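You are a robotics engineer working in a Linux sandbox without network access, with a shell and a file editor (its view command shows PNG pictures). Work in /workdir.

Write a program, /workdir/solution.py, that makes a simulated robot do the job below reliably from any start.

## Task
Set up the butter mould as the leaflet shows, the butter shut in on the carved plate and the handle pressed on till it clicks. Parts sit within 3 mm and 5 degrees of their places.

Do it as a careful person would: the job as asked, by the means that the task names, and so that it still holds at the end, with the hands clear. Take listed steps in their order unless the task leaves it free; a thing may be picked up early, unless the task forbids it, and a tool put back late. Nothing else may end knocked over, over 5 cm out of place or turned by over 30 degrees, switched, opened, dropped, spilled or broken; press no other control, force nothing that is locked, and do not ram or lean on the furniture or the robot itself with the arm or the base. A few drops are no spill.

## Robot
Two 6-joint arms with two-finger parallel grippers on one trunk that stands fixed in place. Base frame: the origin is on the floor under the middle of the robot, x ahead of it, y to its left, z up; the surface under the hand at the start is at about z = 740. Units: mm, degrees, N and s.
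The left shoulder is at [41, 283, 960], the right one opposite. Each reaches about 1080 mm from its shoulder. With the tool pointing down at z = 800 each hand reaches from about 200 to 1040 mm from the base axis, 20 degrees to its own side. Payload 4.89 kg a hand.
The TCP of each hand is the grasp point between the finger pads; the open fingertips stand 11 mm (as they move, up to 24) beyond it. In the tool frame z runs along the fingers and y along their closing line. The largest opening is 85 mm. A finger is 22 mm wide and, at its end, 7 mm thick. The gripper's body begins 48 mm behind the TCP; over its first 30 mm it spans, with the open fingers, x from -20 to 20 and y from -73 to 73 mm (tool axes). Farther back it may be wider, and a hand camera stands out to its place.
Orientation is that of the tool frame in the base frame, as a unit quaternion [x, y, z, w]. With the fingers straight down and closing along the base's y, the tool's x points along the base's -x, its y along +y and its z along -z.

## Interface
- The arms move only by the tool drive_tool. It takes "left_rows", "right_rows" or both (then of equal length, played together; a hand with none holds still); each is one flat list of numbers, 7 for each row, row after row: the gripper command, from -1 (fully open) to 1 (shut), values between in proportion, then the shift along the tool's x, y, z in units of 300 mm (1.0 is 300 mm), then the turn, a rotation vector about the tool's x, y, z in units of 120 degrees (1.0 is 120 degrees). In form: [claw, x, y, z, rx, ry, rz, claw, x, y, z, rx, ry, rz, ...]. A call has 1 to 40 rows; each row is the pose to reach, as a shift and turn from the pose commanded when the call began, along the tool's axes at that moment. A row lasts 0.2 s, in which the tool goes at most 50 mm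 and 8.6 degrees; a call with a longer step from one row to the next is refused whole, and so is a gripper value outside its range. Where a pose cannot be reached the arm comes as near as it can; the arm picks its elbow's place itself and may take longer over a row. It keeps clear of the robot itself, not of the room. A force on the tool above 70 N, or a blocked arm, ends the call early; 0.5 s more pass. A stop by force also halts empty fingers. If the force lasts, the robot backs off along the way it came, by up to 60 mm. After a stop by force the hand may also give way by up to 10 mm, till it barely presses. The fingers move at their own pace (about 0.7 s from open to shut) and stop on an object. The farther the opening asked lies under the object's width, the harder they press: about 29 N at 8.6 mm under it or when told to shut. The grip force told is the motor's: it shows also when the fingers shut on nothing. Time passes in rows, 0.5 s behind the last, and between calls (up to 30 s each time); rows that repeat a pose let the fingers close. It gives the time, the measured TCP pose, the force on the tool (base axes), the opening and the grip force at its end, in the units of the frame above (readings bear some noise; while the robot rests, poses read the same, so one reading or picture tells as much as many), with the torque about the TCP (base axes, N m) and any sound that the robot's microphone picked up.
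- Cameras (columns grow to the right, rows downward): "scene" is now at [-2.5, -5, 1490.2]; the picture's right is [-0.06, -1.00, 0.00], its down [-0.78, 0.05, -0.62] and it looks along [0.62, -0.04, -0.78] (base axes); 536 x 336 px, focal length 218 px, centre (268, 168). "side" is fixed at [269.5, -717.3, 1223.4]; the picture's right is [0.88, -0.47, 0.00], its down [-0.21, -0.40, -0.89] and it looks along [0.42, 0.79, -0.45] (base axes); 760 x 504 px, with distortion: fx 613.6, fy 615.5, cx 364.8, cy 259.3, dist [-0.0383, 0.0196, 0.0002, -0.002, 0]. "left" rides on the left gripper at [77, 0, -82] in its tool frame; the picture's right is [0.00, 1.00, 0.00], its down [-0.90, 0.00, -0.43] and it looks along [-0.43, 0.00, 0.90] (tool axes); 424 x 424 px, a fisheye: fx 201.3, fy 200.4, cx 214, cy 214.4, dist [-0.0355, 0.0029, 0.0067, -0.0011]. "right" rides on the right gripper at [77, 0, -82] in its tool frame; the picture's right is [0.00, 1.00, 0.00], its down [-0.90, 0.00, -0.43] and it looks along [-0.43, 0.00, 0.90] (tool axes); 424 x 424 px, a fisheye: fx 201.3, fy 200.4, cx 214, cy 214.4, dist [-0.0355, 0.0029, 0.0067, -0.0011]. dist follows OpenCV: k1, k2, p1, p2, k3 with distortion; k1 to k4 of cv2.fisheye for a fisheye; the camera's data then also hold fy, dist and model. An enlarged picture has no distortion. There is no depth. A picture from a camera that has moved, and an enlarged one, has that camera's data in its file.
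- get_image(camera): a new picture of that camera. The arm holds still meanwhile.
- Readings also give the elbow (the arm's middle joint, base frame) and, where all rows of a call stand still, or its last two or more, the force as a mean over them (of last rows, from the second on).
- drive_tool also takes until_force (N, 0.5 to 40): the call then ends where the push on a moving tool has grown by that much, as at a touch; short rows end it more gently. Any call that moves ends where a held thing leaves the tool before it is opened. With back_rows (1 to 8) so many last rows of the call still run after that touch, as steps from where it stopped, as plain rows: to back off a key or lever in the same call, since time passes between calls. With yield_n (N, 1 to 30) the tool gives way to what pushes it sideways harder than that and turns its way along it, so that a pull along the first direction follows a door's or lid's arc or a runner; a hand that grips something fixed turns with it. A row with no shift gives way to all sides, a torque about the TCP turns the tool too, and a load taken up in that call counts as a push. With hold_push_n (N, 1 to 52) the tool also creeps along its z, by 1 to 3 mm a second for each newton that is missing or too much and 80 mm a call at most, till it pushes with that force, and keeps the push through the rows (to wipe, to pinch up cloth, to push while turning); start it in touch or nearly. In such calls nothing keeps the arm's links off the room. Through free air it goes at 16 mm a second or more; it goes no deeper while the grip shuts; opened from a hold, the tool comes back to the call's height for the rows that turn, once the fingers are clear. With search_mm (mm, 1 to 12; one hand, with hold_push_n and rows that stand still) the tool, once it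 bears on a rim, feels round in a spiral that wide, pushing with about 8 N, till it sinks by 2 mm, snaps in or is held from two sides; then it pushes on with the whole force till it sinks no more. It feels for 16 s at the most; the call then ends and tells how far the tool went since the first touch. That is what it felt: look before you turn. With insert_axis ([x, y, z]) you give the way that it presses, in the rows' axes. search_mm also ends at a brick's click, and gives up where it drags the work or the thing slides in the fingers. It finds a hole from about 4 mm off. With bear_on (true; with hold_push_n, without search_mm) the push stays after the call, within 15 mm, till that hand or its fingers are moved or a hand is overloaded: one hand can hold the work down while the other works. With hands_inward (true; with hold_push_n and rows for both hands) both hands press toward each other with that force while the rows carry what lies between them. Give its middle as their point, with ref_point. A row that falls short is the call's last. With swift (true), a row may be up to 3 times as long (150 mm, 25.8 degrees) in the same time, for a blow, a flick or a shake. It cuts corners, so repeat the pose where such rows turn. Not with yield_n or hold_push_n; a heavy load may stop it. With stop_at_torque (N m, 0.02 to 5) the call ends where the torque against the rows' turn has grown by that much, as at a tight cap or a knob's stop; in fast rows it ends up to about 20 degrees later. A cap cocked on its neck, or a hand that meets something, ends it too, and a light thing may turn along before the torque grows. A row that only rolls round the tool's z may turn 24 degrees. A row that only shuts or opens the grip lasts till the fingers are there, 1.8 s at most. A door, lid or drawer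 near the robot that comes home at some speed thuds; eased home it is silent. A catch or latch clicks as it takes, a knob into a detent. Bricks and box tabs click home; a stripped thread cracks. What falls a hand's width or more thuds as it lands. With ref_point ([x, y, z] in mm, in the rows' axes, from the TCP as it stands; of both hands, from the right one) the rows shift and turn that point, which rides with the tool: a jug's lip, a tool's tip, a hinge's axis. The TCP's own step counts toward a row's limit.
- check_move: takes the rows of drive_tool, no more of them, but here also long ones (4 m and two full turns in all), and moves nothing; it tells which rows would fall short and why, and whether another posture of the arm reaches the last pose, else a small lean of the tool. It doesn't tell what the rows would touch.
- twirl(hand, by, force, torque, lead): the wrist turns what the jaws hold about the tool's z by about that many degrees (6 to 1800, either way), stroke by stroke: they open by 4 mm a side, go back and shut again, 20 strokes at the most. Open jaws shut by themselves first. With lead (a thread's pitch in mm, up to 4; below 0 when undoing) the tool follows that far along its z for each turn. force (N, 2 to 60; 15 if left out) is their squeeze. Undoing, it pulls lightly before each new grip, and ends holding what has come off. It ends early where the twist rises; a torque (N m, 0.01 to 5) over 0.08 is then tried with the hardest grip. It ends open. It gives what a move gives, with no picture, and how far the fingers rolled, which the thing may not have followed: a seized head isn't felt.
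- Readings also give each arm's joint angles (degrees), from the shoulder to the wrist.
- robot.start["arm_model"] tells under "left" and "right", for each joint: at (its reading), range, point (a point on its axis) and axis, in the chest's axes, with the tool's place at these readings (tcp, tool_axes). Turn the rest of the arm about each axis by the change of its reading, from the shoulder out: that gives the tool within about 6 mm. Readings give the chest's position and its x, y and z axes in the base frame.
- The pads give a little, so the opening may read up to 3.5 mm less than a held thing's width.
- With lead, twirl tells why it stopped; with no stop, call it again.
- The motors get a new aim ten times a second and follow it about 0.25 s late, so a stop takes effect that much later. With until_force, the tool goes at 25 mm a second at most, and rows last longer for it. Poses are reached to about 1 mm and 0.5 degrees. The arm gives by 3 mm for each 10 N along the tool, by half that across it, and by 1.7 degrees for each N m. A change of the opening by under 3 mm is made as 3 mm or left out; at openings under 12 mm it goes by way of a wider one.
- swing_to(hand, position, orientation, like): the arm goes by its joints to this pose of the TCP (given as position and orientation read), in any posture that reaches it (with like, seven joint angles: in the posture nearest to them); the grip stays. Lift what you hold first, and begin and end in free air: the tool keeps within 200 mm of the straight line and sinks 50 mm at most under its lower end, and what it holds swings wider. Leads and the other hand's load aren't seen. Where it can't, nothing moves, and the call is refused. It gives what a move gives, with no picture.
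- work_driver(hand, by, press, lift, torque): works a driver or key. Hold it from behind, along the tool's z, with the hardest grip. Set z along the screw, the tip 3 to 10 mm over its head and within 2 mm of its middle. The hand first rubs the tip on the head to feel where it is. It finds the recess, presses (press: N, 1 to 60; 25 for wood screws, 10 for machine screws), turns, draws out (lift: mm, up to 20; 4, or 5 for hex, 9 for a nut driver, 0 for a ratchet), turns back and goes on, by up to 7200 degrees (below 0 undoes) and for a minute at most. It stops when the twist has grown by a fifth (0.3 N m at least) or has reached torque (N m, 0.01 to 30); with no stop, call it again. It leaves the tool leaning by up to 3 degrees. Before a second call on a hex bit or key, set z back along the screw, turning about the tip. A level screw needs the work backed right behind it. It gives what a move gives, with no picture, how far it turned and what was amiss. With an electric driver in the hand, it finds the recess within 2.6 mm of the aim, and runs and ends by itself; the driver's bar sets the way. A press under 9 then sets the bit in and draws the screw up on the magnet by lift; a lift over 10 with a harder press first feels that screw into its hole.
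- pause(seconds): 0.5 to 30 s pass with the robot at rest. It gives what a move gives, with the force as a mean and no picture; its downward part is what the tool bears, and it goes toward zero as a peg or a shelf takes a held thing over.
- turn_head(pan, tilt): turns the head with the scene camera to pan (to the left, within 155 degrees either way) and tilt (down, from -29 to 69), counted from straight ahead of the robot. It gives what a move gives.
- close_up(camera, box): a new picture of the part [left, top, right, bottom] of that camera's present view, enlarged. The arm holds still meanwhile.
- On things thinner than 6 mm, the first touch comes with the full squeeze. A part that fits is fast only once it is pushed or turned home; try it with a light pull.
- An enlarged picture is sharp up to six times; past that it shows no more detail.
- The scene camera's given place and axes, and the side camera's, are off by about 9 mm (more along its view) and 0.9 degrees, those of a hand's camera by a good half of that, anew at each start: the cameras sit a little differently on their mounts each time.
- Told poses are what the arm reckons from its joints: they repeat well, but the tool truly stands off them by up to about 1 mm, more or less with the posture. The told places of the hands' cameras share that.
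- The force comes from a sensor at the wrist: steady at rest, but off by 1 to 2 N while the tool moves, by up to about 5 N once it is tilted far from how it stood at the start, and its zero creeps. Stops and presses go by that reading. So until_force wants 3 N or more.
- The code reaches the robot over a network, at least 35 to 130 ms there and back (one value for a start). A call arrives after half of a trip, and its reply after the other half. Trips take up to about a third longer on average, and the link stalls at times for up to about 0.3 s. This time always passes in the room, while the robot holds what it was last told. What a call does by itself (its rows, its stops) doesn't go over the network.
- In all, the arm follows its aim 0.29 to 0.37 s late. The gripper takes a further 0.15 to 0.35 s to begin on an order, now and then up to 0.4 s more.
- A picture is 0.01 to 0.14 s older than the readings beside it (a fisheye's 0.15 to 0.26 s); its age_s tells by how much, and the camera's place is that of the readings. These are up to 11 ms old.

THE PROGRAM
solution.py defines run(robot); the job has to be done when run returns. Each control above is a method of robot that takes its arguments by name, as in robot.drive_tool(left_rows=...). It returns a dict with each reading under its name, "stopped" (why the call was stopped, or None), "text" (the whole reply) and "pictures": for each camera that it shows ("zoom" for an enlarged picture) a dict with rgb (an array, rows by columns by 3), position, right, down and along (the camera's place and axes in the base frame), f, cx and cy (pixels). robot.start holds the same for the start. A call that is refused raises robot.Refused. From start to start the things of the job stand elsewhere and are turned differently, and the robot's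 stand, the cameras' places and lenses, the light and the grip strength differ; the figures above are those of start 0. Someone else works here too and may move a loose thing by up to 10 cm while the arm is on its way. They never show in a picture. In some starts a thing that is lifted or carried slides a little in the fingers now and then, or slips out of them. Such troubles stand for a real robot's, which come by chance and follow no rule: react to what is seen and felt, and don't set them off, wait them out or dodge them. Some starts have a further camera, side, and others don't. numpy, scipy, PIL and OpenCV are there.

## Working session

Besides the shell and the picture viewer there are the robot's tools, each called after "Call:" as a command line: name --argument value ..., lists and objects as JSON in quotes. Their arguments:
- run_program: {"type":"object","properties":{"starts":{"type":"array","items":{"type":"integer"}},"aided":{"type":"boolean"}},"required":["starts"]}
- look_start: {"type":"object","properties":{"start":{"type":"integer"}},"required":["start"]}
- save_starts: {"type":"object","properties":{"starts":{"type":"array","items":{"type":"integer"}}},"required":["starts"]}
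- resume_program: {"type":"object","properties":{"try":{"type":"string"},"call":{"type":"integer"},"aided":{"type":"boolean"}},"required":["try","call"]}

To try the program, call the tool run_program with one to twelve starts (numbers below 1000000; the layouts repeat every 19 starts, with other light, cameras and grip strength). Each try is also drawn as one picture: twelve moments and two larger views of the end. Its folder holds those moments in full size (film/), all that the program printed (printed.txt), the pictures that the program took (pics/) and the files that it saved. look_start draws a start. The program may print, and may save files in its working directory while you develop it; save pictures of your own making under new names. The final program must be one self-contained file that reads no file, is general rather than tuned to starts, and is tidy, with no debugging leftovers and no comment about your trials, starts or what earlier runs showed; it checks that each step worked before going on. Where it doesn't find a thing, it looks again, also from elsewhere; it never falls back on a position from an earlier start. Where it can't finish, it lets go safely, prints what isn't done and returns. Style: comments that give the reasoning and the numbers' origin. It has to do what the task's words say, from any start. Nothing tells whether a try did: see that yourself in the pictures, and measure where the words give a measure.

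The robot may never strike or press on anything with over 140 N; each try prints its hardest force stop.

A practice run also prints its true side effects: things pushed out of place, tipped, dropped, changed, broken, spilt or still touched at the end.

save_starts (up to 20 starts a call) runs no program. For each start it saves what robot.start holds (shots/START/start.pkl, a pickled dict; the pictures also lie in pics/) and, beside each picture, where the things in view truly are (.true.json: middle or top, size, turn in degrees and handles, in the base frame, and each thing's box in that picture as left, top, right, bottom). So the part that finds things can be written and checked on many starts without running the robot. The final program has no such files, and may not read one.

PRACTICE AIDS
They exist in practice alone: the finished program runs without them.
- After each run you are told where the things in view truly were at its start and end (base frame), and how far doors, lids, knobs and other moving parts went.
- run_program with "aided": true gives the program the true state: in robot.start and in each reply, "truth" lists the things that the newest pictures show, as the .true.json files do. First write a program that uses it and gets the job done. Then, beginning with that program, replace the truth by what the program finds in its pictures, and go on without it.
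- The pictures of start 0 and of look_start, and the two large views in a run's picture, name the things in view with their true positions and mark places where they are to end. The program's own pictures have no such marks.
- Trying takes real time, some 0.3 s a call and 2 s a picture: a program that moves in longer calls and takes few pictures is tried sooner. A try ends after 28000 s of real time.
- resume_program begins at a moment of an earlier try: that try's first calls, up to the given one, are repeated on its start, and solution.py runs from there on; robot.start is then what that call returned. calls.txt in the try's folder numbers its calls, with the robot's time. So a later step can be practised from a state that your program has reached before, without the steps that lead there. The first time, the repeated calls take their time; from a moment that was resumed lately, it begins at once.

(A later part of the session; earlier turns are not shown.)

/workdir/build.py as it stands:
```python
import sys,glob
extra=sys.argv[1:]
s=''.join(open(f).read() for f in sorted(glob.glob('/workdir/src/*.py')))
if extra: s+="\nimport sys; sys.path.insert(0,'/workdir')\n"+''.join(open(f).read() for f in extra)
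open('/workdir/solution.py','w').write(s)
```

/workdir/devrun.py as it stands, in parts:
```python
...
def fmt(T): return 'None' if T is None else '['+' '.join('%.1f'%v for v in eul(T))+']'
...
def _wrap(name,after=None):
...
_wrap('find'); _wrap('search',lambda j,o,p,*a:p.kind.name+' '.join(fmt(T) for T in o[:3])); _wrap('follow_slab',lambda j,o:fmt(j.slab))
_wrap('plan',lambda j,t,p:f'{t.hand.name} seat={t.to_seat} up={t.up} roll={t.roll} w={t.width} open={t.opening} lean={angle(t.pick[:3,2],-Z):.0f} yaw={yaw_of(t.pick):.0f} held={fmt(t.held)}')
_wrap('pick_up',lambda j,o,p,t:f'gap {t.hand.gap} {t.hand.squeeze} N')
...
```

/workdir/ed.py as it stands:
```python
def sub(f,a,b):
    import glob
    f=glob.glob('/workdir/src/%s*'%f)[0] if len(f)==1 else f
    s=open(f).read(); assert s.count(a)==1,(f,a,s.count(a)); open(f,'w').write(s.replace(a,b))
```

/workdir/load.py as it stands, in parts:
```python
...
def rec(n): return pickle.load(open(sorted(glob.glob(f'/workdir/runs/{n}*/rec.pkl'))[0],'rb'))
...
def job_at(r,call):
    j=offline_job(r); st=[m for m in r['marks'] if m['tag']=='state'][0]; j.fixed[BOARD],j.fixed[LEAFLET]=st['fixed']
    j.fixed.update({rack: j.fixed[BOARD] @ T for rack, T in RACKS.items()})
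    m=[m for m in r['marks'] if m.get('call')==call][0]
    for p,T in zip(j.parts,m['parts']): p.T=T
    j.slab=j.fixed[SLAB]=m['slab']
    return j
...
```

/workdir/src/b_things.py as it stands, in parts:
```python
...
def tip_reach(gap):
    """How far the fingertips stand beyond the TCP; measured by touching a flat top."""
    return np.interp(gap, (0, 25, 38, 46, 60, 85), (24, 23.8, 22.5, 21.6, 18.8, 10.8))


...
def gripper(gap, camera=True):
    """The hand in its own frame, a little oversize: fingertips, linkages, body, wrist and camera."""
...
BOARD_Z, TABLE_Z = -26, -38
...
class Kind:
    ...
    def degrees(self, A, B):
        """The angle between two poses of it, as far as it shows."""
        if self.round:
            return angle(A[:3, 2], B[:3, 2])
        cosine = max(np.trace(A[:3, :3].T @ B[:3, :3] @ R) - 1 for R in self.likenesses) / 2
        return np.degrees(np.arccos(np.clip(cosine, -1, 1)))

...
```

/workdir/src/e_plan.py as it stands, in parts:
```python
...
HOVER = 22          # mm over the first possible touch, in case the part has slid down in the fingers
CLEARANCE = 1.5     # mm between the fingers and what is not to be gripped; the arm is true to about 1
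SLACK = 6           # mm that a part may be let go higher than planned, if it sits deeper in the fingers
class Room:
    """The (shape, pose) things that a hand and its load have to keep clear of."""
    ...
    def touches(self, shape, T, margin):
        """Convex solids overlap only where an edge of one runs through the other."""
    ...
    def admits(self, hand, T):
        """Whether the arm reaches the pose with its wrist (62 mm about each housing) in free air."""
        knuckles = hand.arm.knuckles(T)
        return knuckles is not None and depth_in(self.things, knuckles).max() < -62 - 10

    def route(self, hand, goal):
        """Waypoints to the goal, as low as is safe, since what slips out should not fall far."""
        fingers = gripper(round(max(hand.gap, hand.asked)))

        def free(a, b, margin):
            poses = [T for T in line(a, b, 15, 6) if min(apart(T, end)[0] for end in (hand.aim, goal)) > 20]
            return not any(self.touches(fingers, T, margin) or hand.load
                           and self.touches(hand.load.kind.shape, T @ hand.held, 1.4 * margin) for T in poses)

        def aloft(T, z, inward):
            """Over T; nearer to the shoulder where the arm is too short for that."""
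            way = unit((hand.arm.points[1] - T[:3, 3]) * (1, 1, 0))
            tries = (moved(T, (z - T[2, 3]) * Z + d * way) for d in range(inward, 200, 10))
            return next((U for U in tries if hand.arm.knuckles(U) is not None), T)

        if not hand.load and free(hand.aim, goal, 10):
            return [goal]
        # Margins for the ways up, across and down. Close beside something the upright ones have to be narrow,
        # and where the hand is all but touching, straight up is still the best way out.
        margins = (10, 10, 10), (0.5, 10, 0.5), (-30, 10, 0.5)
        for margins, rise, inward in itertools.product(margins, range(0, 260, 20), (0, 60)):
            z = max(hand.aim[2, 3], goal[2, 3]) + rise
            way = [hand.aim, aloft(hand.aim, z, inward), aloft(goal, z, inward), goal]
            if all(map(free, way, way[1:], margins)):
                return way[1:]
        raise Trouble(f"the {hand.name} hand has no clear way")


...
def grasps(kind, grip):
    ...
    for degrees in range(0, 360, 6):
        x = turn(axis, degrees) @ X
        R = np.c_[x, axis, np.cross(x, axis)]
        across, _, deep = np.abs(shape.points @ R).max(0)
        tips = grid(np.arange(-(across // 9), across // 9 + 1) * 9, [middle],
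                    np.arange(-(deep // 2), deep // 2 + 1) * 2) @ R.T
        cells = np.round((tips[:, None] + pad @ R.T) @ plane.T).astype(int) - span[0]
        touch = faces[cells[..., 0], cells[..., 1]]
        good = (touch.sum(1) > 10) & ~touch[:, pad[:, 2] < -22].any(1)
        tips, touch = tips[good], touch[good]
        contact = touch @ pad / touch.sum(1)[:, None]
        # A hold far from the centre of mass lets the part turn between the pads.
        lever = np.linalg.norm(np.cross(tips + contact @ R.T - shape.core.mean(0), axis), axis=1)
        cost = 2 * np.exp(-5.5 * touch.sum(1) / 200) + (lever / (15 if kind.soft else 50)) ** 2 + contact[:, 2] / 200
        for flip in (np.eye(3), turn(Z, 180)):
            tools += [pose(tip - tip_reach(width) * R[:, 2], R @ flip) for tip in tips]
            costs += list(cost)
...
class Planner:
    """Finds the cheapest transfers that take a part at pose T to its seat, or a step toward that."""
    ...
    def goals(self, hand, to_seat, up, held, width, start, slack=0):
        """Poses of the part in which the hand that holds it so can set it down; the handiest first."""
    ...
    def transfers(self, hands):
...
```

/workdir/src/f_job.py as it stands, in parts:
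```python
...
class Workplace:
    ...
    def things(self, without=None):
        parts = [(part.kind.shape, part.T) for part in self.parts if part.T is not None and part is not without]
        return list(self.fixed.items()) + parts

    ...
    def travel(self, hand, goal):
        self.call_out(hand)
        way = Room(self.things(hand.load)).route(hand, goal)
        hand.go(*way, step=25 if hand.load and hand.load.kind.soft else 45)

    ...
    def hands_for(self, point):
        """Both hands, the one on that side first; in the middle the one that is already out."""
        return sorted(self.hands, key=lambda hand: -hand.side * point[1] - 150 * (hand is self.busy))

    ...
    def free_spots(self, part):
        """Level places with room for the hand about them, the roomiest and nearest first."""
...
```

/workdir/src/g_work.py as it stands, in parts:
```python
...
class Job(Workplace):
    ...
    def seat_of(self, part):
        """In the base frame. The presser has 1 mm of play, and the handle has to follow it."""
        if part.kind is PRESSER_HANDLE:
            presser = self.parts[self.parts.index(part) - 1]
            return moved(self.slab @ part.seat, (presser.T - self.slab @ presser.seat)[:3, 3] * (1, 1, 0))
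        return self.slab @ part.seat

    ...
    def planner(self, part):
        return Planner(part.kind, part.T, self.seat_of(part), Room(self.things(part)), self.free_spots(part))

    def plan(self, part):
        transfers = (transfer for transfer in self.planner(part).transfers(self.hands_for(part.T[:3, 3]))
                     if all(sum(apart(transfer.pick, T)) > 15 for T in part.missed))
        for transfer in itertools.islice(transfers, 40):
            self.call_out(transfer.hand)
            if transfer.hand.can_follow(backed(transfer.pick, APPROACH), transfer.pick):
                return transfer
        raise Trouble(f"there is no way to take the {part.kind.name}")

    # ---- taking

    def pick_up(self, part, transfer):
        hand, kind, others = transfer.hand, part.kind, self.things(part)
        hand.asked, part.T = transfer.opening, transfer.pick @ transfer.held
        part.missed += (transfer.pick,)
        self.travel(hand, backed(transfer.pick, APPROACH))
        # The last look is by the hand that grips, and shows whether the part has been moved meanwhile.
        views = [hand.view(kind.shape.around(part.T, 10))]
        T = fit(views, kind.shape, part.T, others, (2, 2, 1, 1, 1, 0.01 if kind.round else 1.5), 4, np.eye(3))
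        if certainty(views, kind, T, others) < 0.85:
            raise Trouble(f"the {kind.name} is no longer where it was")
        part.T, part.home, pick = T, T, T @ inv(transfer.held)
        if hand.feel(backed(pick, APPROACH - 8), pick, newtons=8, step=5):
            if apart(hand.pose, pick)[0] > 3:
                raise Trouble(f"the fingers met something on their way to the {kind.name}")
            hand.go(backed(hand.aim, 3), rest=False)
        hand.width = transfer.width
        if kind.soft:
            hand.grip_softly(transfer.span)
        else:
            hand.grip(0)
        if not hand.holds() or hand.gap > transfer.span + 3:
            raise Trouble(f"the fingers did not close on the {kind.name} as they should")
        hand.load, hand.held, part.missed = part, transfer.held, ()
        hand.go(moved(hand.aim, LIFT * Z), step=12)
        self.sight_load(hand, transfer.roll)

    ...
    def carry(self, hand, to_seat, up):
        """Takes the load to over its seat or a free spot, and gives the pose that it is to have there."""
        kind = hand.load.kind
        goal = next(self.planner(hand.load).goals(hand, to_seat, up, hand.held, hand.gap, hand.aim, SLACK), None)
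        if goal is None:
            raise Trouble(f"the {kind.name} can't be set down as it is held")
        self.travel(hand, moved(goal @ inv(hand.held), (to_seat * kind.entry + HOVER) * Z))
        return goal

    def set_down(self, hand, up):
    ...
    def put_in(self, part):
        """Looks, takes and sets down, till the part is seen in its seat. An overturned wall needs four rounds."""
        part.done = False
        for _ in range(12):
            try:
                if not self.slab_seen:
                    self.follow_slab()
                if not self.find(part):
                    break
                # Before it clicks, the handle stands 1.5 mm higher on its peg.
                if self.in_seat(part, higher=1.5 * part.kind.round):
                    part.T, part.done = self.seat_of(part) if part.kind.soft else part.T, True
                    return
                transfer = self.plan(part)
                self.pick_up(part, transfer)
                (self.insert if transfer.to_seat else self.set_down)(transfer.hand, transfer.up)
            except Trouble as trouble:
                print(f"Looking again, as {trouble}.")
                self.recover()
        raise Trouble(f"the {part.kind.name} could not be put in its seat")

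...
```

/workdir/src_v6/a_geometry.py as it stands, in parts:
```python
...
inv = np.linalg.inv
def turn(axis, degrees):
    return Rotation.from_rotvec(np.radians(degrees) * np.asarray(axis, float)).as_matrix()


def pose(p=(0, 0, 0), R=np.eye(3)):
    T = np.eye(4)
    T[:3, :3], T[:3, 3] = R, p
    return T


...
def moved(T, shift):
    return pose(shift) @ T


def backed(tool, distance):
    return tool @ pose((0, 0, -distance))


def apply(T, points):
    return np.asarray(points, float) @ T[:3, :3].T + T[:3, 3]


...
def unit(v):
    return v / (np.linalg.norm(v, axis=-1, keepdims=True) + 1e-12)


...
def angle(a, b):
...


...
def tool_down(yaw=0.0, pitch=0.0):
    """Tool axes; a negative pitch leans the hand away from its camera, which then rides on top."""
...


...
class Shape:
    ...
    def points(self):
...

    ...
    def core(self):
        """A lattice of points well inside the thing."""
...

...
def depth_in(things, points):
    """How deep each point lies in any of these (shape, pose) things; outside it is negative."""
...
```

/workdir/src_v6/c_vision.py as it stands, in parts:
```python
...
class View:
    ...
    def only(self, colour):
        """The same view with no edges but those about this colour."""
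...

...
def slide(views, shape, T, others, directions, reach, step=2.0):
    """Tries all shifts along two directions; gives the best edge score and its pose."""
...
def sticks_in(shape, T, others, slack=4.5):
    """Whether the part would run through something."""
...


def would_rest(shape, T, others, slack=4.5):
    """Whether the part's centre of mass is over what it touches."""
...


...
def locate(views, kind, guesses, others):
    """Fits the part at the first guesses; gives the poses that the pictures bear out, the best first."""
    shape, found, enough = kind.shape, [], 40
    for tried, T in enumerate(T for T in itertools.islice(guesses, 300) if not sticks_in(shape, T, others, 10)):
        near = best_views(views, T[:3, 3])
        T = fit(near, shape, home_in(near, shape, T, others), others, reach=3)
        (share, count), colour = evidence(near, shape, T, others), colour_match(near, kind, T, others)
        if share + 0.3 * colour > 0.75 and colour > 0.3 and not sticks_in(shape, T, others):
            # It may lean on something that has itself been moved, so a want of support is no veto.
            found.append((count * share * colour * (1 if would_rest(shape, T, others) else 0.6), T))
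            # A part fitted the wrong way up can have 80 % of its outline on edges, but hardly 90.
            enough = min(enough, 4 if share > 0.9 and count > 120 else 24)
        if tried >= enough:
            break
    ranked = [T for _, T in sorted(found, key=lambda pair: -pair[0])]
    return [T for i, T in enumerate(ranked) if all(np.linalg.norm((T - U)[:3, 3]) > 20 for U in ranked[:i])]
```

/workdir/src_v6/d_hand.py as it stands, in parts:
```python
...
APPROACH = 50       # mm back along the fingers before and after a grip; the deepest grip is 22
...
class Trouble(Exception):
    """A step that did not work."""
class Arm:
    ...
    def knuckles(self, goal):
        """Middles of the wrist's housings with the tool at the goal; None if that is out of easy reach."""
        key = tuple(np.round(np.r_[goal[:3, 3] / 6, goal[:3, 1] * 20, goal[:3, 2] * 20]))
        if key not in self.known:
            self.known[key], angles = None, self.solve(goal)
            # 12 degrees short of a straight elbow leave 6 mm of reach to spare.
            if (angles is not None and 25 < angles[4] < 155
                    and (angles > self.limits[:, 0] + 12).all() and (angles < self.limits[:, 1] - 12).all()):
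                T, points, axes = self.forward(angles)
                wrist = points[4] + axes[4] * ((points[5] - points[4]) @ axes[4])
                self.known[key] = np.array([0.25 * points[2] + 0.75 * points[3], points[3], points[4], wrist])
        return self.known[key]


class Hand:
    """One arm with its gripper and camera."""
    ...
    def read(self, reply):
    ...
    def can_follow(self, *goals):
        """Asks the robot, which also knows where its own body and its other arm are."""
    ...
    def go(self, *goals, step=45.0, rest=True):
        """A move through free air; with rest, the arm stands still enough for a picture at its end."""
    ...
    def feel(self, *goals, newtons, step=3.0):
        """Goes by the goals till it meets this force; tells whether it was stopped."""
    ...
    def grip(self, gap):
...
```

```bash
cd /workdir && cat > /tmp/e.py <<'EOF'
from ed import sub
sub('e','''        fingers = gripper(round(max(hand.gap, hand.asked)))

''','''        # The fingers open or close on the way, and grow longer as they close.
        fingers = {gripper(round(hand.gap)), gripper(round(hand.gap if hand.load else hand.asked))}

''')
sub('e','''            return not any(self.touches(fingers, T, margin) or hand.load
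''','''            return not any(any(self.touches(shape, T, margin) for shape in fingers) or hand.load
''')
sub('e','touch.sum(1) > 10','touch.sum(1) > 5')
sub('e','''        return knuckles is not None and depth_in(self.things, knuckles).max() < -62 - 10''',
'''        return knuckles is not None and depth_in(self.things, knuckles).max() < -62 - 10''')
sub('d','''                self.known[key] = np.array([0.25 * points[2] + 0.75 * points[3], points[3], points[4], wrist])
''','''                knuckles = np.array([0.25 * points[2] + 0.75 * points[3], points[3], points[4], wrist])
                # Nearer than this to the line of the shoulders, the robot stops short of its own body.
                if np.linalg.norm((knuckles - self.points[1])[:, [0, 2]], axis=1).min() > 230:
                    self.known[key] = knuckles
''')
sub('c','''        if share + 0.3 * colour > 0.75 and colour > 0.3 and not sticks_in(shape, T, others):
            # It may lean on something that has itself been moved, so a want of support is no veto.
            found.append((count * share * colour * (1 if would_rest(shape, T, others) else 0.6), T))
''','''        # It may lean on something that has itself been moved, so a want of support only calls for more proof.
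        rests = would_rest(shape, T, others)
        if share + 0.3 * colour > (0.75 if rests else 1.05) and colour > 0.3 and not sticks_in(shape, T, others):
            found.append((count * share * colour * (1 if rests else 0.6), T))
''')
sub('g','''            hand.grip(0)
''','''            hand.grip(max(0, transfer.width - 10))       # the squeeze is at its full from 8.6 mm under the width
''')
sub('g','''        goal = next(self.planner(hand.load).goals(hand, to_seat, up, hand.held, hand.gap, hand.aim, SLACK), None)
        if goal is None:
            raise Trouble(f"the {kind.name} can't be set down as it is held")
        self.travel(hand, moved(goal @ inv(hand.held), (to_seat * kind.entry + HOVER) * Z))
        return goal
''','''        for goal in self.planner(hand.load).goals(hand, to_seat, up, hand.held, hand.gap, hand.aim, SLACK):
            above = moved(goal @ inv(hand.held), (to_seat * kind.entry + HOVER) * Z)
            if to_seat or hand.can_follow(above):
                self.travel(hand, above)
                return goal
        raise Trouble(f"the {kind.name} can't be set down as it is held")
''')
sub('g','''                return transfer
        raise Trouble(f"there is no way to take the {part.kind.name}")
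''','''                return transfer
        return None

    def shove(self, part):
        """Pushes a part that is hemmed in, or out of reach, with shut fingers to where it can be taken."""
        hands, spots = self.hands_for(part.T[:3, 3]), self.free_spots(part)
        for hand, start, shift in self.planner(part).shoves(hands):
            there = Planner(part.kind, moved(part.T, shift), self.seat_of(part), Room(self.things(part)), spots)
            if next(there.transfers(hands), None):
                hand.asked = 0
                self.travel(hand, backed(start, APPROACH))
                # No part takes more than 2 N to slide.
                if not hand.feel(start, moved(start, shift + 12 * unit(shift)), newtons=5):
                    part.T = there.T
                return hand.go(backed(moved(hand.aim, -3 * unit(shift)), APPROACH))
        raise Trouble(f"there is no way to take the {part.kind.name}")
''')
sub('g','''                transfer = self.plan(part)
                self.pick_up(part, transfer)
                (self.insert if transfer.to_seat else self.set_down)(transfer.hand, transfer.up)
''','''                if transfer := self.plan(part):
                    self.pick_up(part, transfer)
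                    (self.insert if transfer.to_seat else self.set_down)(transfer.hand, transfer.up)
                else:
                    self.shove(part)
''')
sub('g','for _ in range(12):','for _ in range(16):')
s=open('src/e_plan.py').read()
s+='''
    def shoves(self, hands):
        """(hand, the tool's pose behind the part, the part's shift) for pushes along a free way, the shortest first."""
        shape, T, fingers = self.kind.shape, self.T, gripper(0)
        centre, itself = apply(T, shape.core.mean(0)), Room([(shape, T)])
        heading = np.degrees(np.arctan2(*T[1::-1, np.argmin(np.abs(T[2, :2]))]))
        for distance, lean, way, yaw in itertools.product((40, 80), (0, 35), range(0, 360, 45), (0, 90)):
            way, yaw = turn(Z, heading + way) @ X, (heading + way + yaw + 90) % 180 - 90
            R = turn(Y, -lean) @ tool_down(yaw)
            behind = (pose(centre - back * way - tip_reach(0) * R[:, 2] - 2 * Z, R) for back in range(10, 120, 2))
            start = next((U for U in behind if not itself.touches(fingers, U, 5)), None)
            shifts = [step * way for step in range(0, distance + 1, 10)]
            if (start is None or np.linalg.norm((centre + shifts[-1] - self.seat[:3, 3])[:2]) > 300
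                    or any(sticks_in(shape, moved(T, shift), self.room.things) for shift in shifts)):
                continue
            tools = [backed(start, 25), backed(start, APPROACH)] + [moved(start, shift + 6 * way) for shift in shifts]
            if not any(self.room.touches(fingers, U, CLEARANCE) for U in [start] + tools):
                yield from ((hand, start, shifts[-1]) for hand in hands
                            if all(self.room.admits(hand, U) for U in (start, tools[1], tools[-1])))
'''
open('src/e_plan.py','w').write(s)
EOF
python3 /tmp/e.py; python3 - <<'EOF'
s=open('/workdir/devrun.py').read()
s=s.replace("_wrap('plan',lambda j,t,p:f'","_wrap('shove',lambda j,o,p:fmt(p.T))\n_wrap('plan',lambda j,t,p:t and f'")
open('/workdir/devrun.py','w').write(s)
EOF
cat > t42.py <<'EOF'
exec(open('load.py').read())
def mk(run,call):
    r=rec(run); j=job_at(r,call); j.hands=[Hand(type('R',(),dict(start=r['start']))(),n) for n in('left','right')]
    return r,j
def show(j,p):
    t0=time.time(); hands=j.hands_for(p.T[:3,3]); t=next(j.planner(p).transfers(hands),None)
    print(fmt(p.T),t and (t.hand.name,t.to_seat,t.up,t.width,fmt(t.held),angle(t.pick[:3,2],-Z).round()),'%.0fs'%(time.time()-t0))
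    if t: return
    n=0
    for hand,start,shift in j.planner(p).shoves(hands):
        there=Planner(p.kind,moved(p.T,shift),j.seat_of(p),Room(j.things(p)),j.free_spots(p)); t=next(there.transfers(hands),None)
        print('  shove',hand.name,fmt(start),shift,t and (t.hand.name,t.to_seat,t.up,t.width),'%.0fs'%(time.time()-t0)); n+=1
        if t or n>12: break
if __name__=='__main__':
    r,j=mk('035_start70',310); p=j.parts[3]; p.T=pose((554.1,220.3,745.5),turn(X,-90)); show(j,p)
    r,j=mk('035_start73',248); p=j.parts[3]; p.T=pose((891.2,148.7,769.3),turn(Z,89)@turn(X,90)); show(j,p)
    r,j=mk('035_start72',90); p=j.parts[1]
    p.T=j.slab@pose((-62.5-34-3,0,BOARD_Z+5),turn(Z,90)@turn(X,90)); show(j,p)
    p.T=j.slab@pose((62.5+34+3,0,BOARD_Z+5),turn(Z,90)@turn(X,90)); show(j,p)
    r,j=mk('034_start62',183); p=j.parts[5]; p.T=pose((961,-132,762.5),turn(Z,89)@turn(X,17)); show(j,p)
    p.T=pose((1000,-132,757),turn(Z,89)); show(j,p)
EOF
python3 t42.py
```

```text
[554.1 220.3 745.5 -90.0 0.0 0.0] ('left', False, array([1., 0., 0.]), 56, '[0.0 -0.0 23.6 90.0 30.0 180.0]', np.float64(30.0)) 1s
[891.2 148.7 769.3 90.0 0.0 89.0] None 2s
  shove left [895.2 214.6 791.3 180.0 0.0 179.0] [ -0.7  -39.99   0.  ] ('left', False, array([0., 1., 0.]), 56) 5s
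[485.8 -50.5 756.5 90.0 -0.0 90.1] None 4s
  shove right [483.3 -142.5 778.5 180.0 0.0 90.1] [-0.05 40.    0.  ] None 6s
  shove left [483.3 -142.5 778.5 180.0 0.0 90.1] [-0.05 40.    0.  ] None 9s
  shove right [483.3 -140.5 778.5 -180.0 0.0 -179.9] [-0.05 40.    0.  ] None 11s
  shove left [483.3 -140.5 778.5 -180.0 0.0 -179.9] [-0.05 40.    0.  ] None 14s
  shove right [483.1 41.5 778.5 180.0 0.0 90.1] [  0.05 -40.     0.  ] ('right', False, array([0., 1., 0.]), 68) 16s
[684.8 -50.2 756.5 90.0 -0.0 90.1] None 2s
  shove right [682.3 -142.2 778.5 180.0 0.0 90.1] [-0.05 40.    0.  ] ('right', False, array([0., 1., 0.]), 68) 5s
[961.0 -132.0 762.5 17.0 0.0 89.0] ('right', False, array([0., 0., 1.]), 45, '[0.0 0.0 18.6 -156.0 -0.0 0.0]', np.float64(7.0)) 20s
[1000.0 -132.0 757.0 0.0 0.0 89.0] ('right', False, array([0., 0., 1.]), 45, '[9.0 0.0 15.5 -164.0 -0.0 0.0]', np.float64(16.0)) 8s
```

```bash
cd /workdir && grep -H "roll=[-1-9]" runs/0*/log.txt | cut -c1-170; cat t36.py | head -30
```

```text
runs/029_start24/log.txt:182   322 plan right seat=False up=[0. 0. 1.] roll=-32 w=45 open=85 lean=26 yaw=-106 held=[-27.0 -0.0 9.8 -144.2 -25.1 -17.0] cpu 20
runs/029_start24/log.txt:205   399 plan right seat=False up=[ 0.  0. -1.] roll=-16 w=45 open=77 lean=18 yaw=-86 held=[0.0 -0.0 23.5 -16.0 0.0 180.0] cpu 6
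runs/029_start24/log.txt:216   425 plan right seat=False up=[ 0.  0. -1.] roll=-16 w=45 open=79 lean=18 yaw=-84 held=[-9.0 -0.0 21.5 -16.1 -5.8 -178.3] cpu 6
runs/032_start59/log.txt:215   388 plan right seat=False up=[0. 0. 1.] roll=16 w=46 open=63 lean=17 yaw=-1 held=[-9.0 -0.0 15.3 163.9 5.8 -1.7] cpu 5
runs/032_start62/log.txt:186   327 plan right seat=False up=[0. 0. 1.] roll=-32 w=45 open=85 lean=21 yaw=-103 held=[-45.0 -0.0 3.8 -145.6 -20.2 -13.3] cpu 29
runs/032_start62/log.txt:216   422 plan right seat=False up=[0. 0. 1.] roll=-24 w=45 open=85 lean=16 yaw=-101 held=[-18.0 -0.0 16.6 -154.9 -16.4 -7.5] cpu 14
runs/032_start62/log.txt:246   495 plan right seat=False up=[0. 0. 1.] roll=-24 w=45 open=85 lean=16 yaw=-102 held=[-18.0 -0.0 16.6 -154.9 -16.4 -7.5] cpu 12
runs/032_start62/log.txt:274   564 plan right seat=False up=[0. 0. 1.] roll=-24 w=45 open=85 lean=15 yaw=-105 held=[-9.0 -0.0 18.6 -154.9 -16.4 -7.5] cpu 7
# plan on forced drops
import sys
sel=[int(a) for a in sys.argv[1:]]
exec(open('t34.py').read().split("def leaflets")[0])
exec(open('t14.py').read().split("if __name__")[0].replace("exec(open('load.py').read())",""))
import os
for s,i,r,j,p,ms,last,tr in cases(sel):
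    f=f'/workdir/v/loc_{s}_{i}.pkl'
    if not os.path.exists(f):
        vs=[mview(r,m) for m in ms[2:]]; o=j.things(p)
        F=locate(vs,p.kind,iter(pickle.load(open(f'/tmp/cand_{s}_{i}.pkl','rb'))),o); pickle.dump(F[0],open(f,'wb'))
    p.T=T=pickle.load(open(f,'rb'))
    if p.kind.round:
        y = unit(np.cross(Z + 1e-3 * X, T[:3, 2])); p.T = pose(T[:3, 3], np.c_[np.cross(y, T[:3, 2]), y, T[:3, 2]])
    rb=R(); rb.start=r['start']; j.hands=[Hand(rb,'left'),Hand(rb,'right')]; j.busy=None; fake(j)
    t0=time.time()
    try: o=dry(j,p)
    except Trouble as e: o=['FAIL',str(e)]
    print(s,i,p.kind.name,'rel',(T-j.slab)[:3,3].round(),'up',T[2,:3],o,'%.0fs'%(time.time()-t0),flush=True)
    p.T=T
```

```bash
cd /workdir && python3 - <<'EOF'
from ed import sub
sub('e','''            variants += [(self.T, roll, grip) for grip in kind.grips if grip[0] != 90
                         for roll in range(-32, 33, 8) if roll]''','''            variants += [(self.T, roll, grip) for grip in kind.grips if grip[0] != 90 for roll in (-16, -8, 8, 16)]''')
sub('e','''            # At the end of the arm's reach the pads may have to meet the part askew: good for a fetch only.''',
'''            # At the end of the arm's reach the pads may have to meet the part askew. That is good for a fetch
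            # only, and by more than 16 degrees they would squeeze it out.''')
EOF
python3 t42.py | tail -8; python3 build.py devrun.py exp9.py
```

```text
  shove left [483.3 -142.5 778.5 180.0 0.0 90.1] [-0.05 40.    0.  ] None 8s
  shove right [483.3 -140.5 778.5 -180.0 0.0 -179.9] [-0.05 40.    0.  ] None 10s
  shove left [483.3 -140.5 778.5 -180.0 0.0 -179.9] [-0.05 40.    0.  ] None 13s
  shove right [483.1 41.5 778.5 180.0 0.0 90.1] [  0.05 -40.     0.  ] ('right', False, array([0., 1., 0.]), 68) 15s
[684.8 -50.2 756.5 90.0 -0.0 90.1] None 2s
  shove right [682.3 -142.2 778.5 180.0 0.0 90.1] [-0.05 40.    0.  ] ('right', False, array([0., 1., 0.]), 68) 4s
[961.0 -132.0 762.5 17.0 0.0 89.0] None 54s
[1000.0 -132.0 757.0 0.0 0.0 89.0] ('right', False, array([0., 0., 1.]), 45, '[9.0 0.0 15.5 -164.0 -0.0 0.0]', np.float64(16.0)) 9s
```

Call:
run_program --starts '[70,73,72,77,78,79]'

```text
start 70: the program ran to its end; ended at 578 s after 254 calls; force stops 0; side effects: none; picture: runs/036_start70/film.png
truly, at the start (base frame, mm): carved plate middle [916.0, -208.0, 761.0], turned 125.0 degrees; long mould side middle [745.0, 200.0, 786.0], turned -90.0 degrees; short mould end middle [870.0, 200.0, 780.0], turned -90.0 degrees; long mould side middle [805.0, 200.0, 786.0], turned -90.0 degrees; short mould end middle [930.0, 200.0, 780.0], turned -90.0 degrees; cold butter pat middle [788.0, -168.0, 769.0], turned -152.0 degrees; mould presser middle [921.0, 22.0, 771.0], turned -109.0 degrees; presser handle middle [548.0, -165.0, 758.0], turned -104.0 degrees; grooved marble slab middle [785.0, 0.0, 765.0], turned -90.0 degrees
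truly, at the end (base frame, mm): carved plate middle [785.0, 0.0, 779.0], turned 91.0 degrees; long mould side middle [756.0, 0.0, 800.0], turned -90.0 degrees; short mould end middle [785.0, -51.0, 806.0], turned 0.0 degrees; long mould side middle [814.0, 0.0, 800.0], turned -90.0 degrees; short mould end middle [785.0, 51.0, 806.0], turned 0.0 degrees; cold butter pat middle [788.0, -168.0, 769.0], turned -152.0 degrees; mould presser middle [921.0, 22.0, 771.0], turned -109.0 degrees; presser handle middle [548.0, -165.0, 758.0], turned -104.0 degrees
Looking again, as the carved plate slipped out of the fingers.
Looking again, as the long side slipped out of the fingers.
Looking again, as the long side slipped out of the fingers.
Looking again, as the short end slipped out of the fingers.
Looking again, as the short end slipped out of the fingers.
Not done: the butter is not in its seat; the presser is not in its seat; the handle is not in its seat; the handle is not pressed on.

start 73: the program ran to its end; ended at 706 s after 318 calls; force stops 0; side effects: none; picture: runs/036_start73/film.png
truly, at the start (base frame, mm): carved plate middle [977.0, -222.0, 761.0], turned 81.0 degrees; long mould side middle [745.0, 150.0, 786.0], turned -90.0 degrees; short mould end middle [870.0, 150.0, 780.0], turned -90.0 degrees; long mould side middle [805.0, 150.0, 786.0], turned -90.0 degrees; short mould end middle [930.0, 150.0, 780.0], turned -90.0 degrees; cold butter pat middle [856.0, -217.0, 769.0], turned -34.0 degrees; mould presser middle [728.0, -244.0, 771.0], turned 7.0 degrees; presser handle middle [828.0, -323.0, 773.0], turned 119.0 degrees; grooved marble slab middle [785.0, -50.0, 765.0], turned -90.0 degrees; butter board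 middle [835.0, -50.0, 752.0], turned -90.0 degrees
truly, at the end (base frame, mm): carved plate middle [785.0, -51.0, 779.0], turned 90.0 degrees; long mould side middle [756.0, -50.0, 800.0], turned 90.0 degrees; short mould end middle [785.0, -102.0, 806.0], turned 180.0 degrees; long mould side middle [814.0, -50.0, 800.0], turned -90.0 degrees; short mould end middle [785.0, 1.0, 806.0], turned 0.0 degrees; cold butter pat middle [856.0, -217.0, 769.0], turned -34.0 degrees; mould presser middle [728.0, -244.0, 771.0], turned 7.0 degrees; presser handle middle [828.0, -323.0, 773.0], turned 119.0 degrees
truly, parts that move: linen top drawer slides from 0 (shut) to 230 (open) mm: 0 at the start, 0 to 0 on the way, 0 at the end
Looking again, as the long side slipped out of the fingers.
Looking again, as the long side slipped out of the fingers.
Looking again, as the long side slipped out of the fingers.
Looking again, as the short end slipped out of the fingers.
Looking again, as the short end slipped out of the fingers.
Looking again, as the short end slipped out of the fingers.
Not done: the butter is not in its seat; the presser is not in its seat; the handle is not in its seat; the handle is not pressed on.

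start 72: the program ran to its end; ended at 1016 s after 492 calls; force stops 0; side effects: none; picture: runs/036_start72/film.png
truly, at the start (base frame, mm): carved plate middle [507.0, -316.0, 761.0], turned 46.0 degrees; long mould side middle [545.0, 150.0, 786.0], turned -90.0 degrees; short mould end middle [670.0, 150.0, 780.0], turned -90.0 degrees; long mould side middle [605.0, 150.0, 786.0], turned -90.0 degrees; short mould end middle [730.0, 150.0, 780.0], turned -90.0 degrees; cold butter pat middle [617.0, -297.0, 769.0], turned 51.0 degrees; mould presser middle [553.0, -194.0, 771.0], turned -164.0 degrees; presser handle middle [763.0, -153.0, 773.0], turned -117.0 degrees; butter board middle [635.0, -50.0, 752.0], turned -90.0 degrees; grooved marble slab middle [585.0, -50.0, 765.0], turned -90.0 degrees; linen top drawer middle [784.0, -665.0, 754.0], slid to 0.0 (shut 0.0, open 230.0); butter mould leaflet middle [959.0, -104.0, 873.0], turned -84.0 degrees
truly, at the end (base frame, mm): carved plate middle [585.0, -51.0, 779.0], turned 90.0 degrees; long mould side middle [556.0, -50.0, 800.0], turned -90.0 degrees; short mould end middle [385.0, -282.0, 792.0], turned -1.0 degrees; long mould side middle [614.0, -50.0, 800.0], turned 90.0 degrees; short mould end middle [730.0, 150.0, 780.0], turned -90.0 degrees; cold butter pat middle [617.0, -297.0, 769.0], turned 51.0 degrees; mould presser middle [553.0, -194.0, 771.0], turned -164.0 degrees; presser handle middle [763.0, -153.0, 773.0], turned -117.0 degrees
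truly, parts that move: linen top drawer slides from 0 (shut) to 230 (open) mm: 0 at the start, 0 to 0 on the way, 0 at the end
Looking again, as the long side slipped out of the fingers.
Looking again, as the long side slipped out of the fingers.
Looking again, as the short end slipped out of the fingers.
Stopping the short end could not be put in its seat
Not done: the short end is not in its seat; the short end is not in its seat; the butter is not in its seat; the presser is not in its seat; the handle is not in its seat; the handle is not pressed on.

start 77: the program ran to its end; ended at 730 s after 336 calls; force stops 0; side effects: none; picture: runs/036_start77/film.png
truly, at the start (base frame, mm): carved plate middle [553.0, 89.0, 751.0], turned 39.0 degrees; long mould side middle [645.0, 150.0, 786.0], turned -90.0 degrees; short mould end middle [770.0, 150.0, 780.0], turned -90.0 degrees; long mould side middle [705.0, 150.0, 786.0], turned -90.0 degrees; short mould end middle [830.0, 150.0, 780.0], turned -90.0 degrees; cold butter pat middle [656.0, -331.0, 769.0], turned -169.0 degrees; mould presser middle [829.0, -15.0, 771.0], turned -40.0 degrees; presser handle middle [459.0, -44.0, 757.0], turned 108.0 degrees; grooved marble slab middle [685.0, -50.0, 765.0], turned -90.0 degrees; butter board middle [735.0, -50.0, 752.0], turned -90.0 degrees; butter mould leaflet middle [1022.0, -139.0, 873.0], turned -89.0 degrees
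truly, at the end (base frame, mm): carved plate middle [685.0, -50.0, 779.0], turned 90.0 degrees; long mould side middle [656.0, -50.0, 800.0], turned -90.0 degrees; short mould end middle [685.0, -101.0, 806.0], turned 180.0 degrees; long mould side middle [714.0, -50.0, 800.0], turned -90.0 degrees; short mould end middle [685.0, 0.0, 806.0], turned 0.0 degrees; cold butter pat middle [656.0, -331.0, 769.0], turned -169.0 degrees; mould presser middle [829.0, -15.0, 771.0], turned -40.0 degrees; presser handle middle [459.0, -44.0, 757.0], turned 108.0 degrees
Looking again, as the long side slipped out of the fingers.
Looking again, as the long side slipped out of the fingers.
Looking again, as the short end slipped out of the fingers.
Looking again, as the short end slipped out of the fingers.
Not done: the butter is not in its seat; the presser is not in its seat; the handle is not in its seat; the handle is not pressed on.

start 78: the program ran to its end; ended at 676 s after 318 calls; force stops 0; side effects: none; picture: runs/036_start78/film.png
truly, at the start (base frame, mm): carved plate middle [696.0, -134.0, 761.0], turned 168.0 degrees; long mould side middle [745.0, 250.0, 786.0], turned -90.0 degrees; short mould end middle [870.0, 250.0, 780.0], turned -90.0 degrees; long mould side middle [805.0, 250.0, 786.0], turned -90.0 degrees; short mould end middle [930.0, 250.0, 780.0], turned -90.0 degrees; cold butter pat middle [834.0, -92.0, 769.0], turned 14.0 degrees; mould presser middle [951.0, -215.0, 771.0], turned 180.0 degrees; presser handle middle [895.0, 13.0, 773.0], turned -144.0 degrees
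truly, at the end (base frame, mm): carved plate middle [785.0, 50.0, 779.0], turned 90.0 degrees; long mould side middle [756.0, 50.0, 800.0], turned -90.0 degrees; short mould end middle [785.0, -1.0, 806.0], turned -180.0 degrees; long mould side middle [814.0, 50.0, 800.0], turned -90.0 degrees; short mould end middle [785.0, 101.0, 806.0], turned 180.0 degrees; cold butter pat middle [834.0, -92.0, 769.0], turned 14.0 degrees; mould presser middle [951.0, -215.0, 771.0], turned 180.0 degrees; presser handle middle [895.0, 13.0, 773.0], turned -144.0 degrees
Looking again, as the carved plate slipped out of the fingers.
Looking again, as the long side slipped out of the fingers.
Looking again, as the long side slipped out of the fingers.
Looking again, as the short end slipped out of the fingers.
Looking again, as the short end slipped out of the fingers.
Not done: the butter is not in its seat; the presser is not in its seat; the handle is not in its seat; the handle is not pressed on.

start 79: the program ran to its end; ended at 1001 s after 445 calls; force stops 0; side effects: none; picture: runs/036_start79/film.png
truly, at the start (base frame, mm): carved plate middle [761.0, -299.0, 761.0], turned -34.0 degrees; long mould side middle [745.0, 150.0, 786.0], turned -90.0 degrees; short mould end middle [870.0, 150.0, 780.0], turned -90.0 degrees; long mould side middle [805.0, 150.0, 786.0], turned -90.0 degrees; short mould end middle [930.0, 150.0, 780.0], turned -90.0 degrees; cold butter pat middle [638.0, -160.0, 757.0], turned 104.0 degrees; mould presser middle [947.0, -268.0, 771.0], turned 120.0 degrees; presser handle middle [963.0, -173.0, 773.0], turned 47.0 degrees; grooved marble slab middle [785.0, -50.0, 765.0], turned -90.0 degrees; butter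 board middle [835.0, -50.0, 752.0], turned -90.0 degrees
truly, at the end (base frame, mm): carved plate middle [785.0, -50.0, 779.0], turned -90.0 degrees; long mould side middle [756.0, -50.0, 800.0], turned -90.0 degrees; short mould end middle [786.0, -101.0, 806.0], turned 0.0 degrees; long mould side middle [814.0, -50.0, 800.0], turned -90.0 degrees; short mould end middle [959.0, 152.0, 766.0], turned -97.0 degrees; cold butter pat middle [638.0, -160.0, 757.0], turned 104.0 degrees; mould presser middle [947.0, -268.0, 771.0], turned 120.0 degrees; presser handle middle [963.0, -173.0, 773.0], turned 47.0 degrees; butter board middle [835.0, -50.0, 752.0], turned -90.0 degrees; butter mould leaflet middle [1129.0, -59.0, 873.0], turned -96.0 degrees; grooved marble slab middle [785.0, -50.0, 765.0], turned -90.0 degrees
truly, parts that move: linen top drawer slides from 0 (shut) to 230 (open) mm: 0 at the start, 0 to 0 on the way, 0 at the end
Looking again, as the carved plate slipped out of the fingers.
Looking again, as the long side slipped out of the fingers.
Looking again, as the long side slipped out of the fingers.
Looking again, as the long side slipped out of the fingers.
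Looking again, as the short end can't be set down as it is held.
Looking again, as the short end can't be set down as it is held.
Looking again, as the short end slipped out of the fingers.
Looking again, as the short end slipped out of the fingers.
Looking again, as the short end slipped out of the fingers.
Looking again, as there is no way to take the short end.
Looking again, as there is no way to take the short end.
Looking again, as there is no way to take the short end.
Looking again, as there is no way to take the short end.
ENOUGH
```

```bash
cd /workdir; F='grep -v "sight_slab\|sight_load\|calibrate\|take_stock\|recover"'; for s in 72; do echo == $s; eval $F runs/036_start$s/log.txt | cut -c1-190 | sed -n '/FORCED DROP short/,$p' | head -24; done;  for s in 79; do echo == $s; eval $F runs/036_start$s/log.txt | cut -c1-190 | tail -62; done
```

```text
== 72
197   439    FORCED DROP short end 14 [584.7 -101.4 884.2 -0.0 0.0 179.9]
197   439 insert TROUBLE the short end slipped out of the fingers {'col': 0.85, 'sup': 0.98, 'rgb': '0.32 0.42 -0.48 -0.23 -1.99 -0.69'}
206   457 search short end[575.1 -93.6 838.9 -90.1 -0.3 164.6] cpu 8
212   479 inspect short end True seat[-9.6 7.7 33.6 -90.0 -0.3 164.5] {'sup': 0.74} cpu 1
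213   479 plan right seat=False up=[1. 0. 0.] roll=0 w=56 open=80 lean=30 yaw=-15 held=[9.0 0.0 5.6 90.0 30.0 0.0] cpu 0
219   491 pick_up gap 56.0 27.0 N cpu 1
225   504 set_down  cpu 0
230   517 inspect short end True [386.3 -281.4 791.8 -86.4 -89.9 176.5] {'sup': 0.99, 'col': 1.0, 'rgb': '0.36 0.42 -0.54 -0.36 -0.93 -0.69'} cpu 0
232   527 plan right seat=False up=[1. 0. 0.] roll=0 w=10 open=34 lean=6 yaw=-90 held=[-9.0 -0.0 27.9 0.0 84.0 -180.0] cpu 5
238   538 pick_up gap 10.1 29.9 N cpu 1
244   547 set_down  cpu 0
249   558 inspect short end True [386.4 -279.1 791.5 -71.5 -89.9 161.7] {'sup': 1.0, 'col': 1.0, 'rgb': '0.36 0.42 -0.54 -0.37 -0.95 -0.71'} cpu 0
251   565 plan right seat=False up=[1. 0. 0.] roll=0 w=10 open=34 lean=6 yaw=-90 held=[-9.0 -0.0 27.9 0.0 84.0 -180.0] cpu 2
257   576 pick_up gap 10.1 30.7 N cpu 1
263   585 set_down  cpu 0
268   596 inspect short end True [386.1 -279.5 791.5 -69.2 -89.9 159.1] {'sup': 1.0, 'col': 1.0, 'rgb': '0.36 0.42 -0.54 -0.36 -0.93 -0.69'} cpu 0
270   601 plan right seat=False up=[1. 0. 0.] roll=0 w=10 open=34 lean=6 yaw=90 held=[9.0 0.0 27.9 0.0 84.0 0.0] cpu 1
276   613 pick_up gap 10.1 30.8 N cpu 1
282   624 set_down  cpu 1
287   635 inspect short end True [385.0 -281.5 791.6 -139.2 -89.9 139.4] {'sup': 0.99, 'col': 0.99, 'rgb': '0.35 0.43 -0.56 -0.40 -1.20 -0.82'} cpu 0
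289   644 plan right seat=False up=[1. 0. 0.] roll=0 w=10 open=34 lean=6 yaw=0 held=[9.0 0.0 27.9 0.0 84.0 0.0] cpu 5
295   654 pick_up gap 10.1 30.3 N cpu 1
301   663 set_down  cpu 0
306   673 inspect short end True [385.2 -280.6 792.0 -145.3 -89.8 145.1] {'sup': 1.0, 'col': 0.99, 'rgb': '0.34 0.43 -0.56 -0.39 -1.16 -0.81'} cpu 0
== 79
214   511 plan left seat=True up=[0. 0. 1.] roll=0 w=10 open=34 lean=60 yaw=90 held=[18.0 0.0 35.9 180.0 30.0 0.0] cpu 0
220   525 pick_up gap 10.0 27.5 N cpu 1
233   548 insert  cpu 2
237   554 inspect long side True seat[0.4 0.5 -0.2 0.3 0.0 0.2] {'sup': 1.0} cpu 1
241   562 inspect short end True [870.3 149.8 780.7 -0.6 0.3 89.5] {'sup': 0.97, 'col': 1.0, 'rgb': '0.33 0.40 -0.47 -0.37 -0.78 -0.48'} cpu 0
242   562 plan left seat=True up=[0. 0. 1.] roll=0 w=10 open=34 lean=1 yaw=90 held=[0.0 0.0 29.9 180.0 0.0 180.0] cpu 1
248   573 pick_up gap 10.0 27.4 N cpu 0
248   573 insert TROUBLE the short end can't be set down as it is held {'col': 0.88, 'sup': 0.91, 'rgb': '0.36 0.41 -0.48 -0.37 -1.95 -0.66'}
   [251] stopped in row 7 (left hand): the held thing left the tool
251   578 set_down TROUBLE the short end slipped out of the fingers {'col': 0.88, 'sup': 0.91, 'rgb': '0.36 0.41 -0.48 -0.37 -1.95 -0.66'}
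259   594 search short end[854.3 146.5 769.6 -91.4 -0.1 -89.5] [910.2 149.7 775.6 85.1 -7.4 -93.9] cpu 10
265   617 inspect short end True [854.1 147.0 769.7 -91.0 0.1 -89.6] {'sup': 0.98, 'col': 0.98, 'rgb': '0.31 0.41 -0.47 -0.32 -0.75 -0.50'} cpu 1
266   617 plan left seat=False up=[-1. -0.  0.] roll=0 w=56 open=80 lean=30 yaw=-89 held=[-27.0 -0.0 39.6 90.0 -30.0 180.0] cpu 3
273   635 pick_up gap 55.9 25.2 N cpu 1
279   648 set_down  cpu 0
283   656 inspect short end True [586.9 141.1 792.2 -77.3 89.9 12.5] {'sup': 1.0, 'col': 1.0, 'rgb': '0.35 0.40 -0.47 -0.36 -0.86 -0.64'} cpu 0
284   656 plan left seat=True up=[0. 0. 1.] roll=0 w=10 open=34 lean=60 yaw=90 held=[9.0 0.0 33.9 180.0 -30.0 180.0] cpu 0
290   670 pick_up gap 10.0 27.4 N cpu 1
290   670 insert TROUBLE the short end can't be set down as it is held {'col': 0.9, 'sup': 1.0, 'rgb': '0.41 0.47 -0.62 -0.51 -1.95 -1.16'}
297   683 set_down  cpu 0
301   693 inspect short end True [586.7 140.5 792.2 0.1 89.8 29.9] {'sup': 0.92, 'col': 0.99, 'rgb': '0.36 0.48 -0.56 -0.38 -1.15 -0.61'} cpu 0
302   693 plan left seat=True up=[0. 0. 1.] roll=0 w=10 open=34 lean=60 yaw=30 held=[9.0 0.0 33.9 180.0 -30.0 180.0] cpu 0
308   704 pick_up gap 10.0 27.0 N cpu 0
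310   712    FORCED DROP short end 19 [786.0 -101.2 885.0 0.1 -0.1 -0.2]
310   712 insert TROUBLE the short end slipped out of the fingers {'col': 0.91, 'sup': 1.0, 'rgb': '0.31 0.37 -0.48 -0.30 -1.10 -0.48'}
319   730 search short end[784.0 -235.9 756.9 -90.3 -0.1 40.5] cpu 10
326   754 inspect short end True [784.1 -235.6 757.3 -90.7 0.0 40.4] {'sup': 1.0, 'col': 0.96, 'rgb': '0.30 0.40 -0.47 -0.31 -0.80 -0.59'} cpu 0
327   754 plan right seat=False up=[1. 0. 0.] roll=0 w=56 open=80 lean=30 yaw=40 held=[-9.0 0.0 17.6 90.0 30.0 180.0] cpu 0
333   765 pick_up gap 55.9 23.8 N cpu 0
   [335] stopped in row 5 (right hand): the held thing left the tool
335   767 set_down TROUBLE the short end slipped out of the fingers {'col': 0.98, 'sup': 0.99, 'rgb': '0.35 0.39 -0.44 -0.35 -1.09 -0.70'}
343   783 search short end[781.3 -235.1 757.1 -90.8 0.0 34.1] cpu 11
350   808 inspect short end True [781.3 -235.1 757.6 -90.0 0.0 34.1] {'sup': 1.0, 'col': 0.95, 'rgb': '0.29 0.40 -0.47 -0.31 -0.81 -0.52'} cpu 0
351   808 plan right seat=False up=[-1. -0.  0.] roll=0 w=56 open=80 lean=30 yaw=34 held=[0.0 0.0 21.6 90.0 -30.0 180.0] cpu 0
357   819 pick_up gap 55.9 24.2 N cpu 0
363   831 set_down  cpu 1
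367   838 inspect short end True [524.4 -279.0 792.2 -121.5 89.9 -31.5] {'sup': 1.0, 'col': 1.0, 'rgb': '0.34 0.40 -0.45 -0.34 -0.92 -0.69'} cpu 0
368   838 plan right seat=True up=[0. 0. 1.] roll=0 w=10 open=34 lean=60 yaw=90 held=[9.0 0.0 33.9 180.0 -30.0 180.0] cpu 0
374   852 pick_up gap 10.0 27.3 N cpu 1
386   873 insert  cpu 1
390   879 inspect short end True seat[0.6 -0.3 -0.3 -0.0 0.1 0.2] {'sup': 0.98} cpu 0
395   890 inspect short end True [930.4 149.8 780.5 -0.5 0.0 89.7] {'sup': 0.99, 'col': 1.0, 'rgb': '0.33 0.43 -0.47 -0.36 -0.84 -0.59'} cpu 0
396   890 plan left seat=True up=[0. 0. 1.] roll=0 w=10 open=34 lean=1 yaw=90 held=[0.0 0.0 29.9 180.0 0.0 180.0] cpu 0
402   901 pick_up gap 10.0 27.6 N cpu 0
404   905    FORCED DROP short end 1 [899.9 141.0 884.9 -0.5 -0.1 81.8]
404   905 insert TROUBLE the short end slipped out of the fingers {'col': 0.81, 'sup': 0.91, 'rgb': '0.37 0.41 -0.48 -0.31 -2.14 -0.80'}
414   926 search short end[958.7 152.0 767.2 109.5 2.3 82.9] cpu 5
421   945 inspect short end True [959.2 152.2 766.6 109.2 2.3 83.0] {'sup': 0.97, 'col': 0.99, 'rgb': '0.32 0.38 -0.46 -0.35 -0.77 -0.50'} cpu 0
421   945 plan None cpu 5
421   945 shove TROUBLE there is no way to take the short end {'sup': 0.97, 'col': 0.99, 'rgb': '0.32 0.38 -0.46 -0.35 -0.77 -0.50'}
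427   962 inspect short end True [959.1 152.3 766.9 109.2 2.2 83.1] {'sup': 0.96, 'col': 1.0, 'rgb': '0.33 0.38 -0.46 -0.35 -0.72 -0.51'} cpu 0
427   962 plan None cpu 2
427   962 shove TROUBLE there is no way to take the short end {'sup': 0.96, 'col': 1.0, 'rgb': '0.33 0.38 -0.46 -0.35 -0.72 -0.51'}
433   975 inspect short end True [959.3 152.2 766.7 109.1 2.2 83.1] {'sup': 0.97, 'col': 1.0, 'rgb': '0.32 0.38 -0.46 -0.35 -0.72 -0.41'} cpu 0
433   975 plan None cpu 2
433   975 shove TROUBLE there is no way to take the short end {'sup': 0.97, 'col': 1.0, 'rgb': '0.32 0.38 -0.46 -0.35 -0.72 -0.41'}
439   988 inspect short end True [959.0 152.1 766.8 109.2 2.4 83.0] {'sup': 0.96, 'col': 1.0, 'rgb': '0.32 0.38 -0.46 -0.35 -0.72 -0.45'} cpu 0
439   988 plan None cpu 2
439   988 shove TROUBLE there is no way to take the short end {'sup': 0.96, 'col': 1.0, 'rgb': '0.32 0.38 -0.46 -0.35 -0.72 -0.45'}
445  1001 inspect short end True [958.9 152.2 766.7 109.2 2.2 83.1] {'sup': 0.97, 'col': 1.0, 'rgb': '0.33 0.38 -0.46 -0.35 -0.71 -0.49'} cpu 0
445  1001 plan None cpu 2
445  1001 shove TROUBLE there is no way to take the short end {'sup': 0.97, 'col': 1.0, 'rgb': '0.33 0.38 -0.46 -0.35 -0.71 -0.49'}
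```

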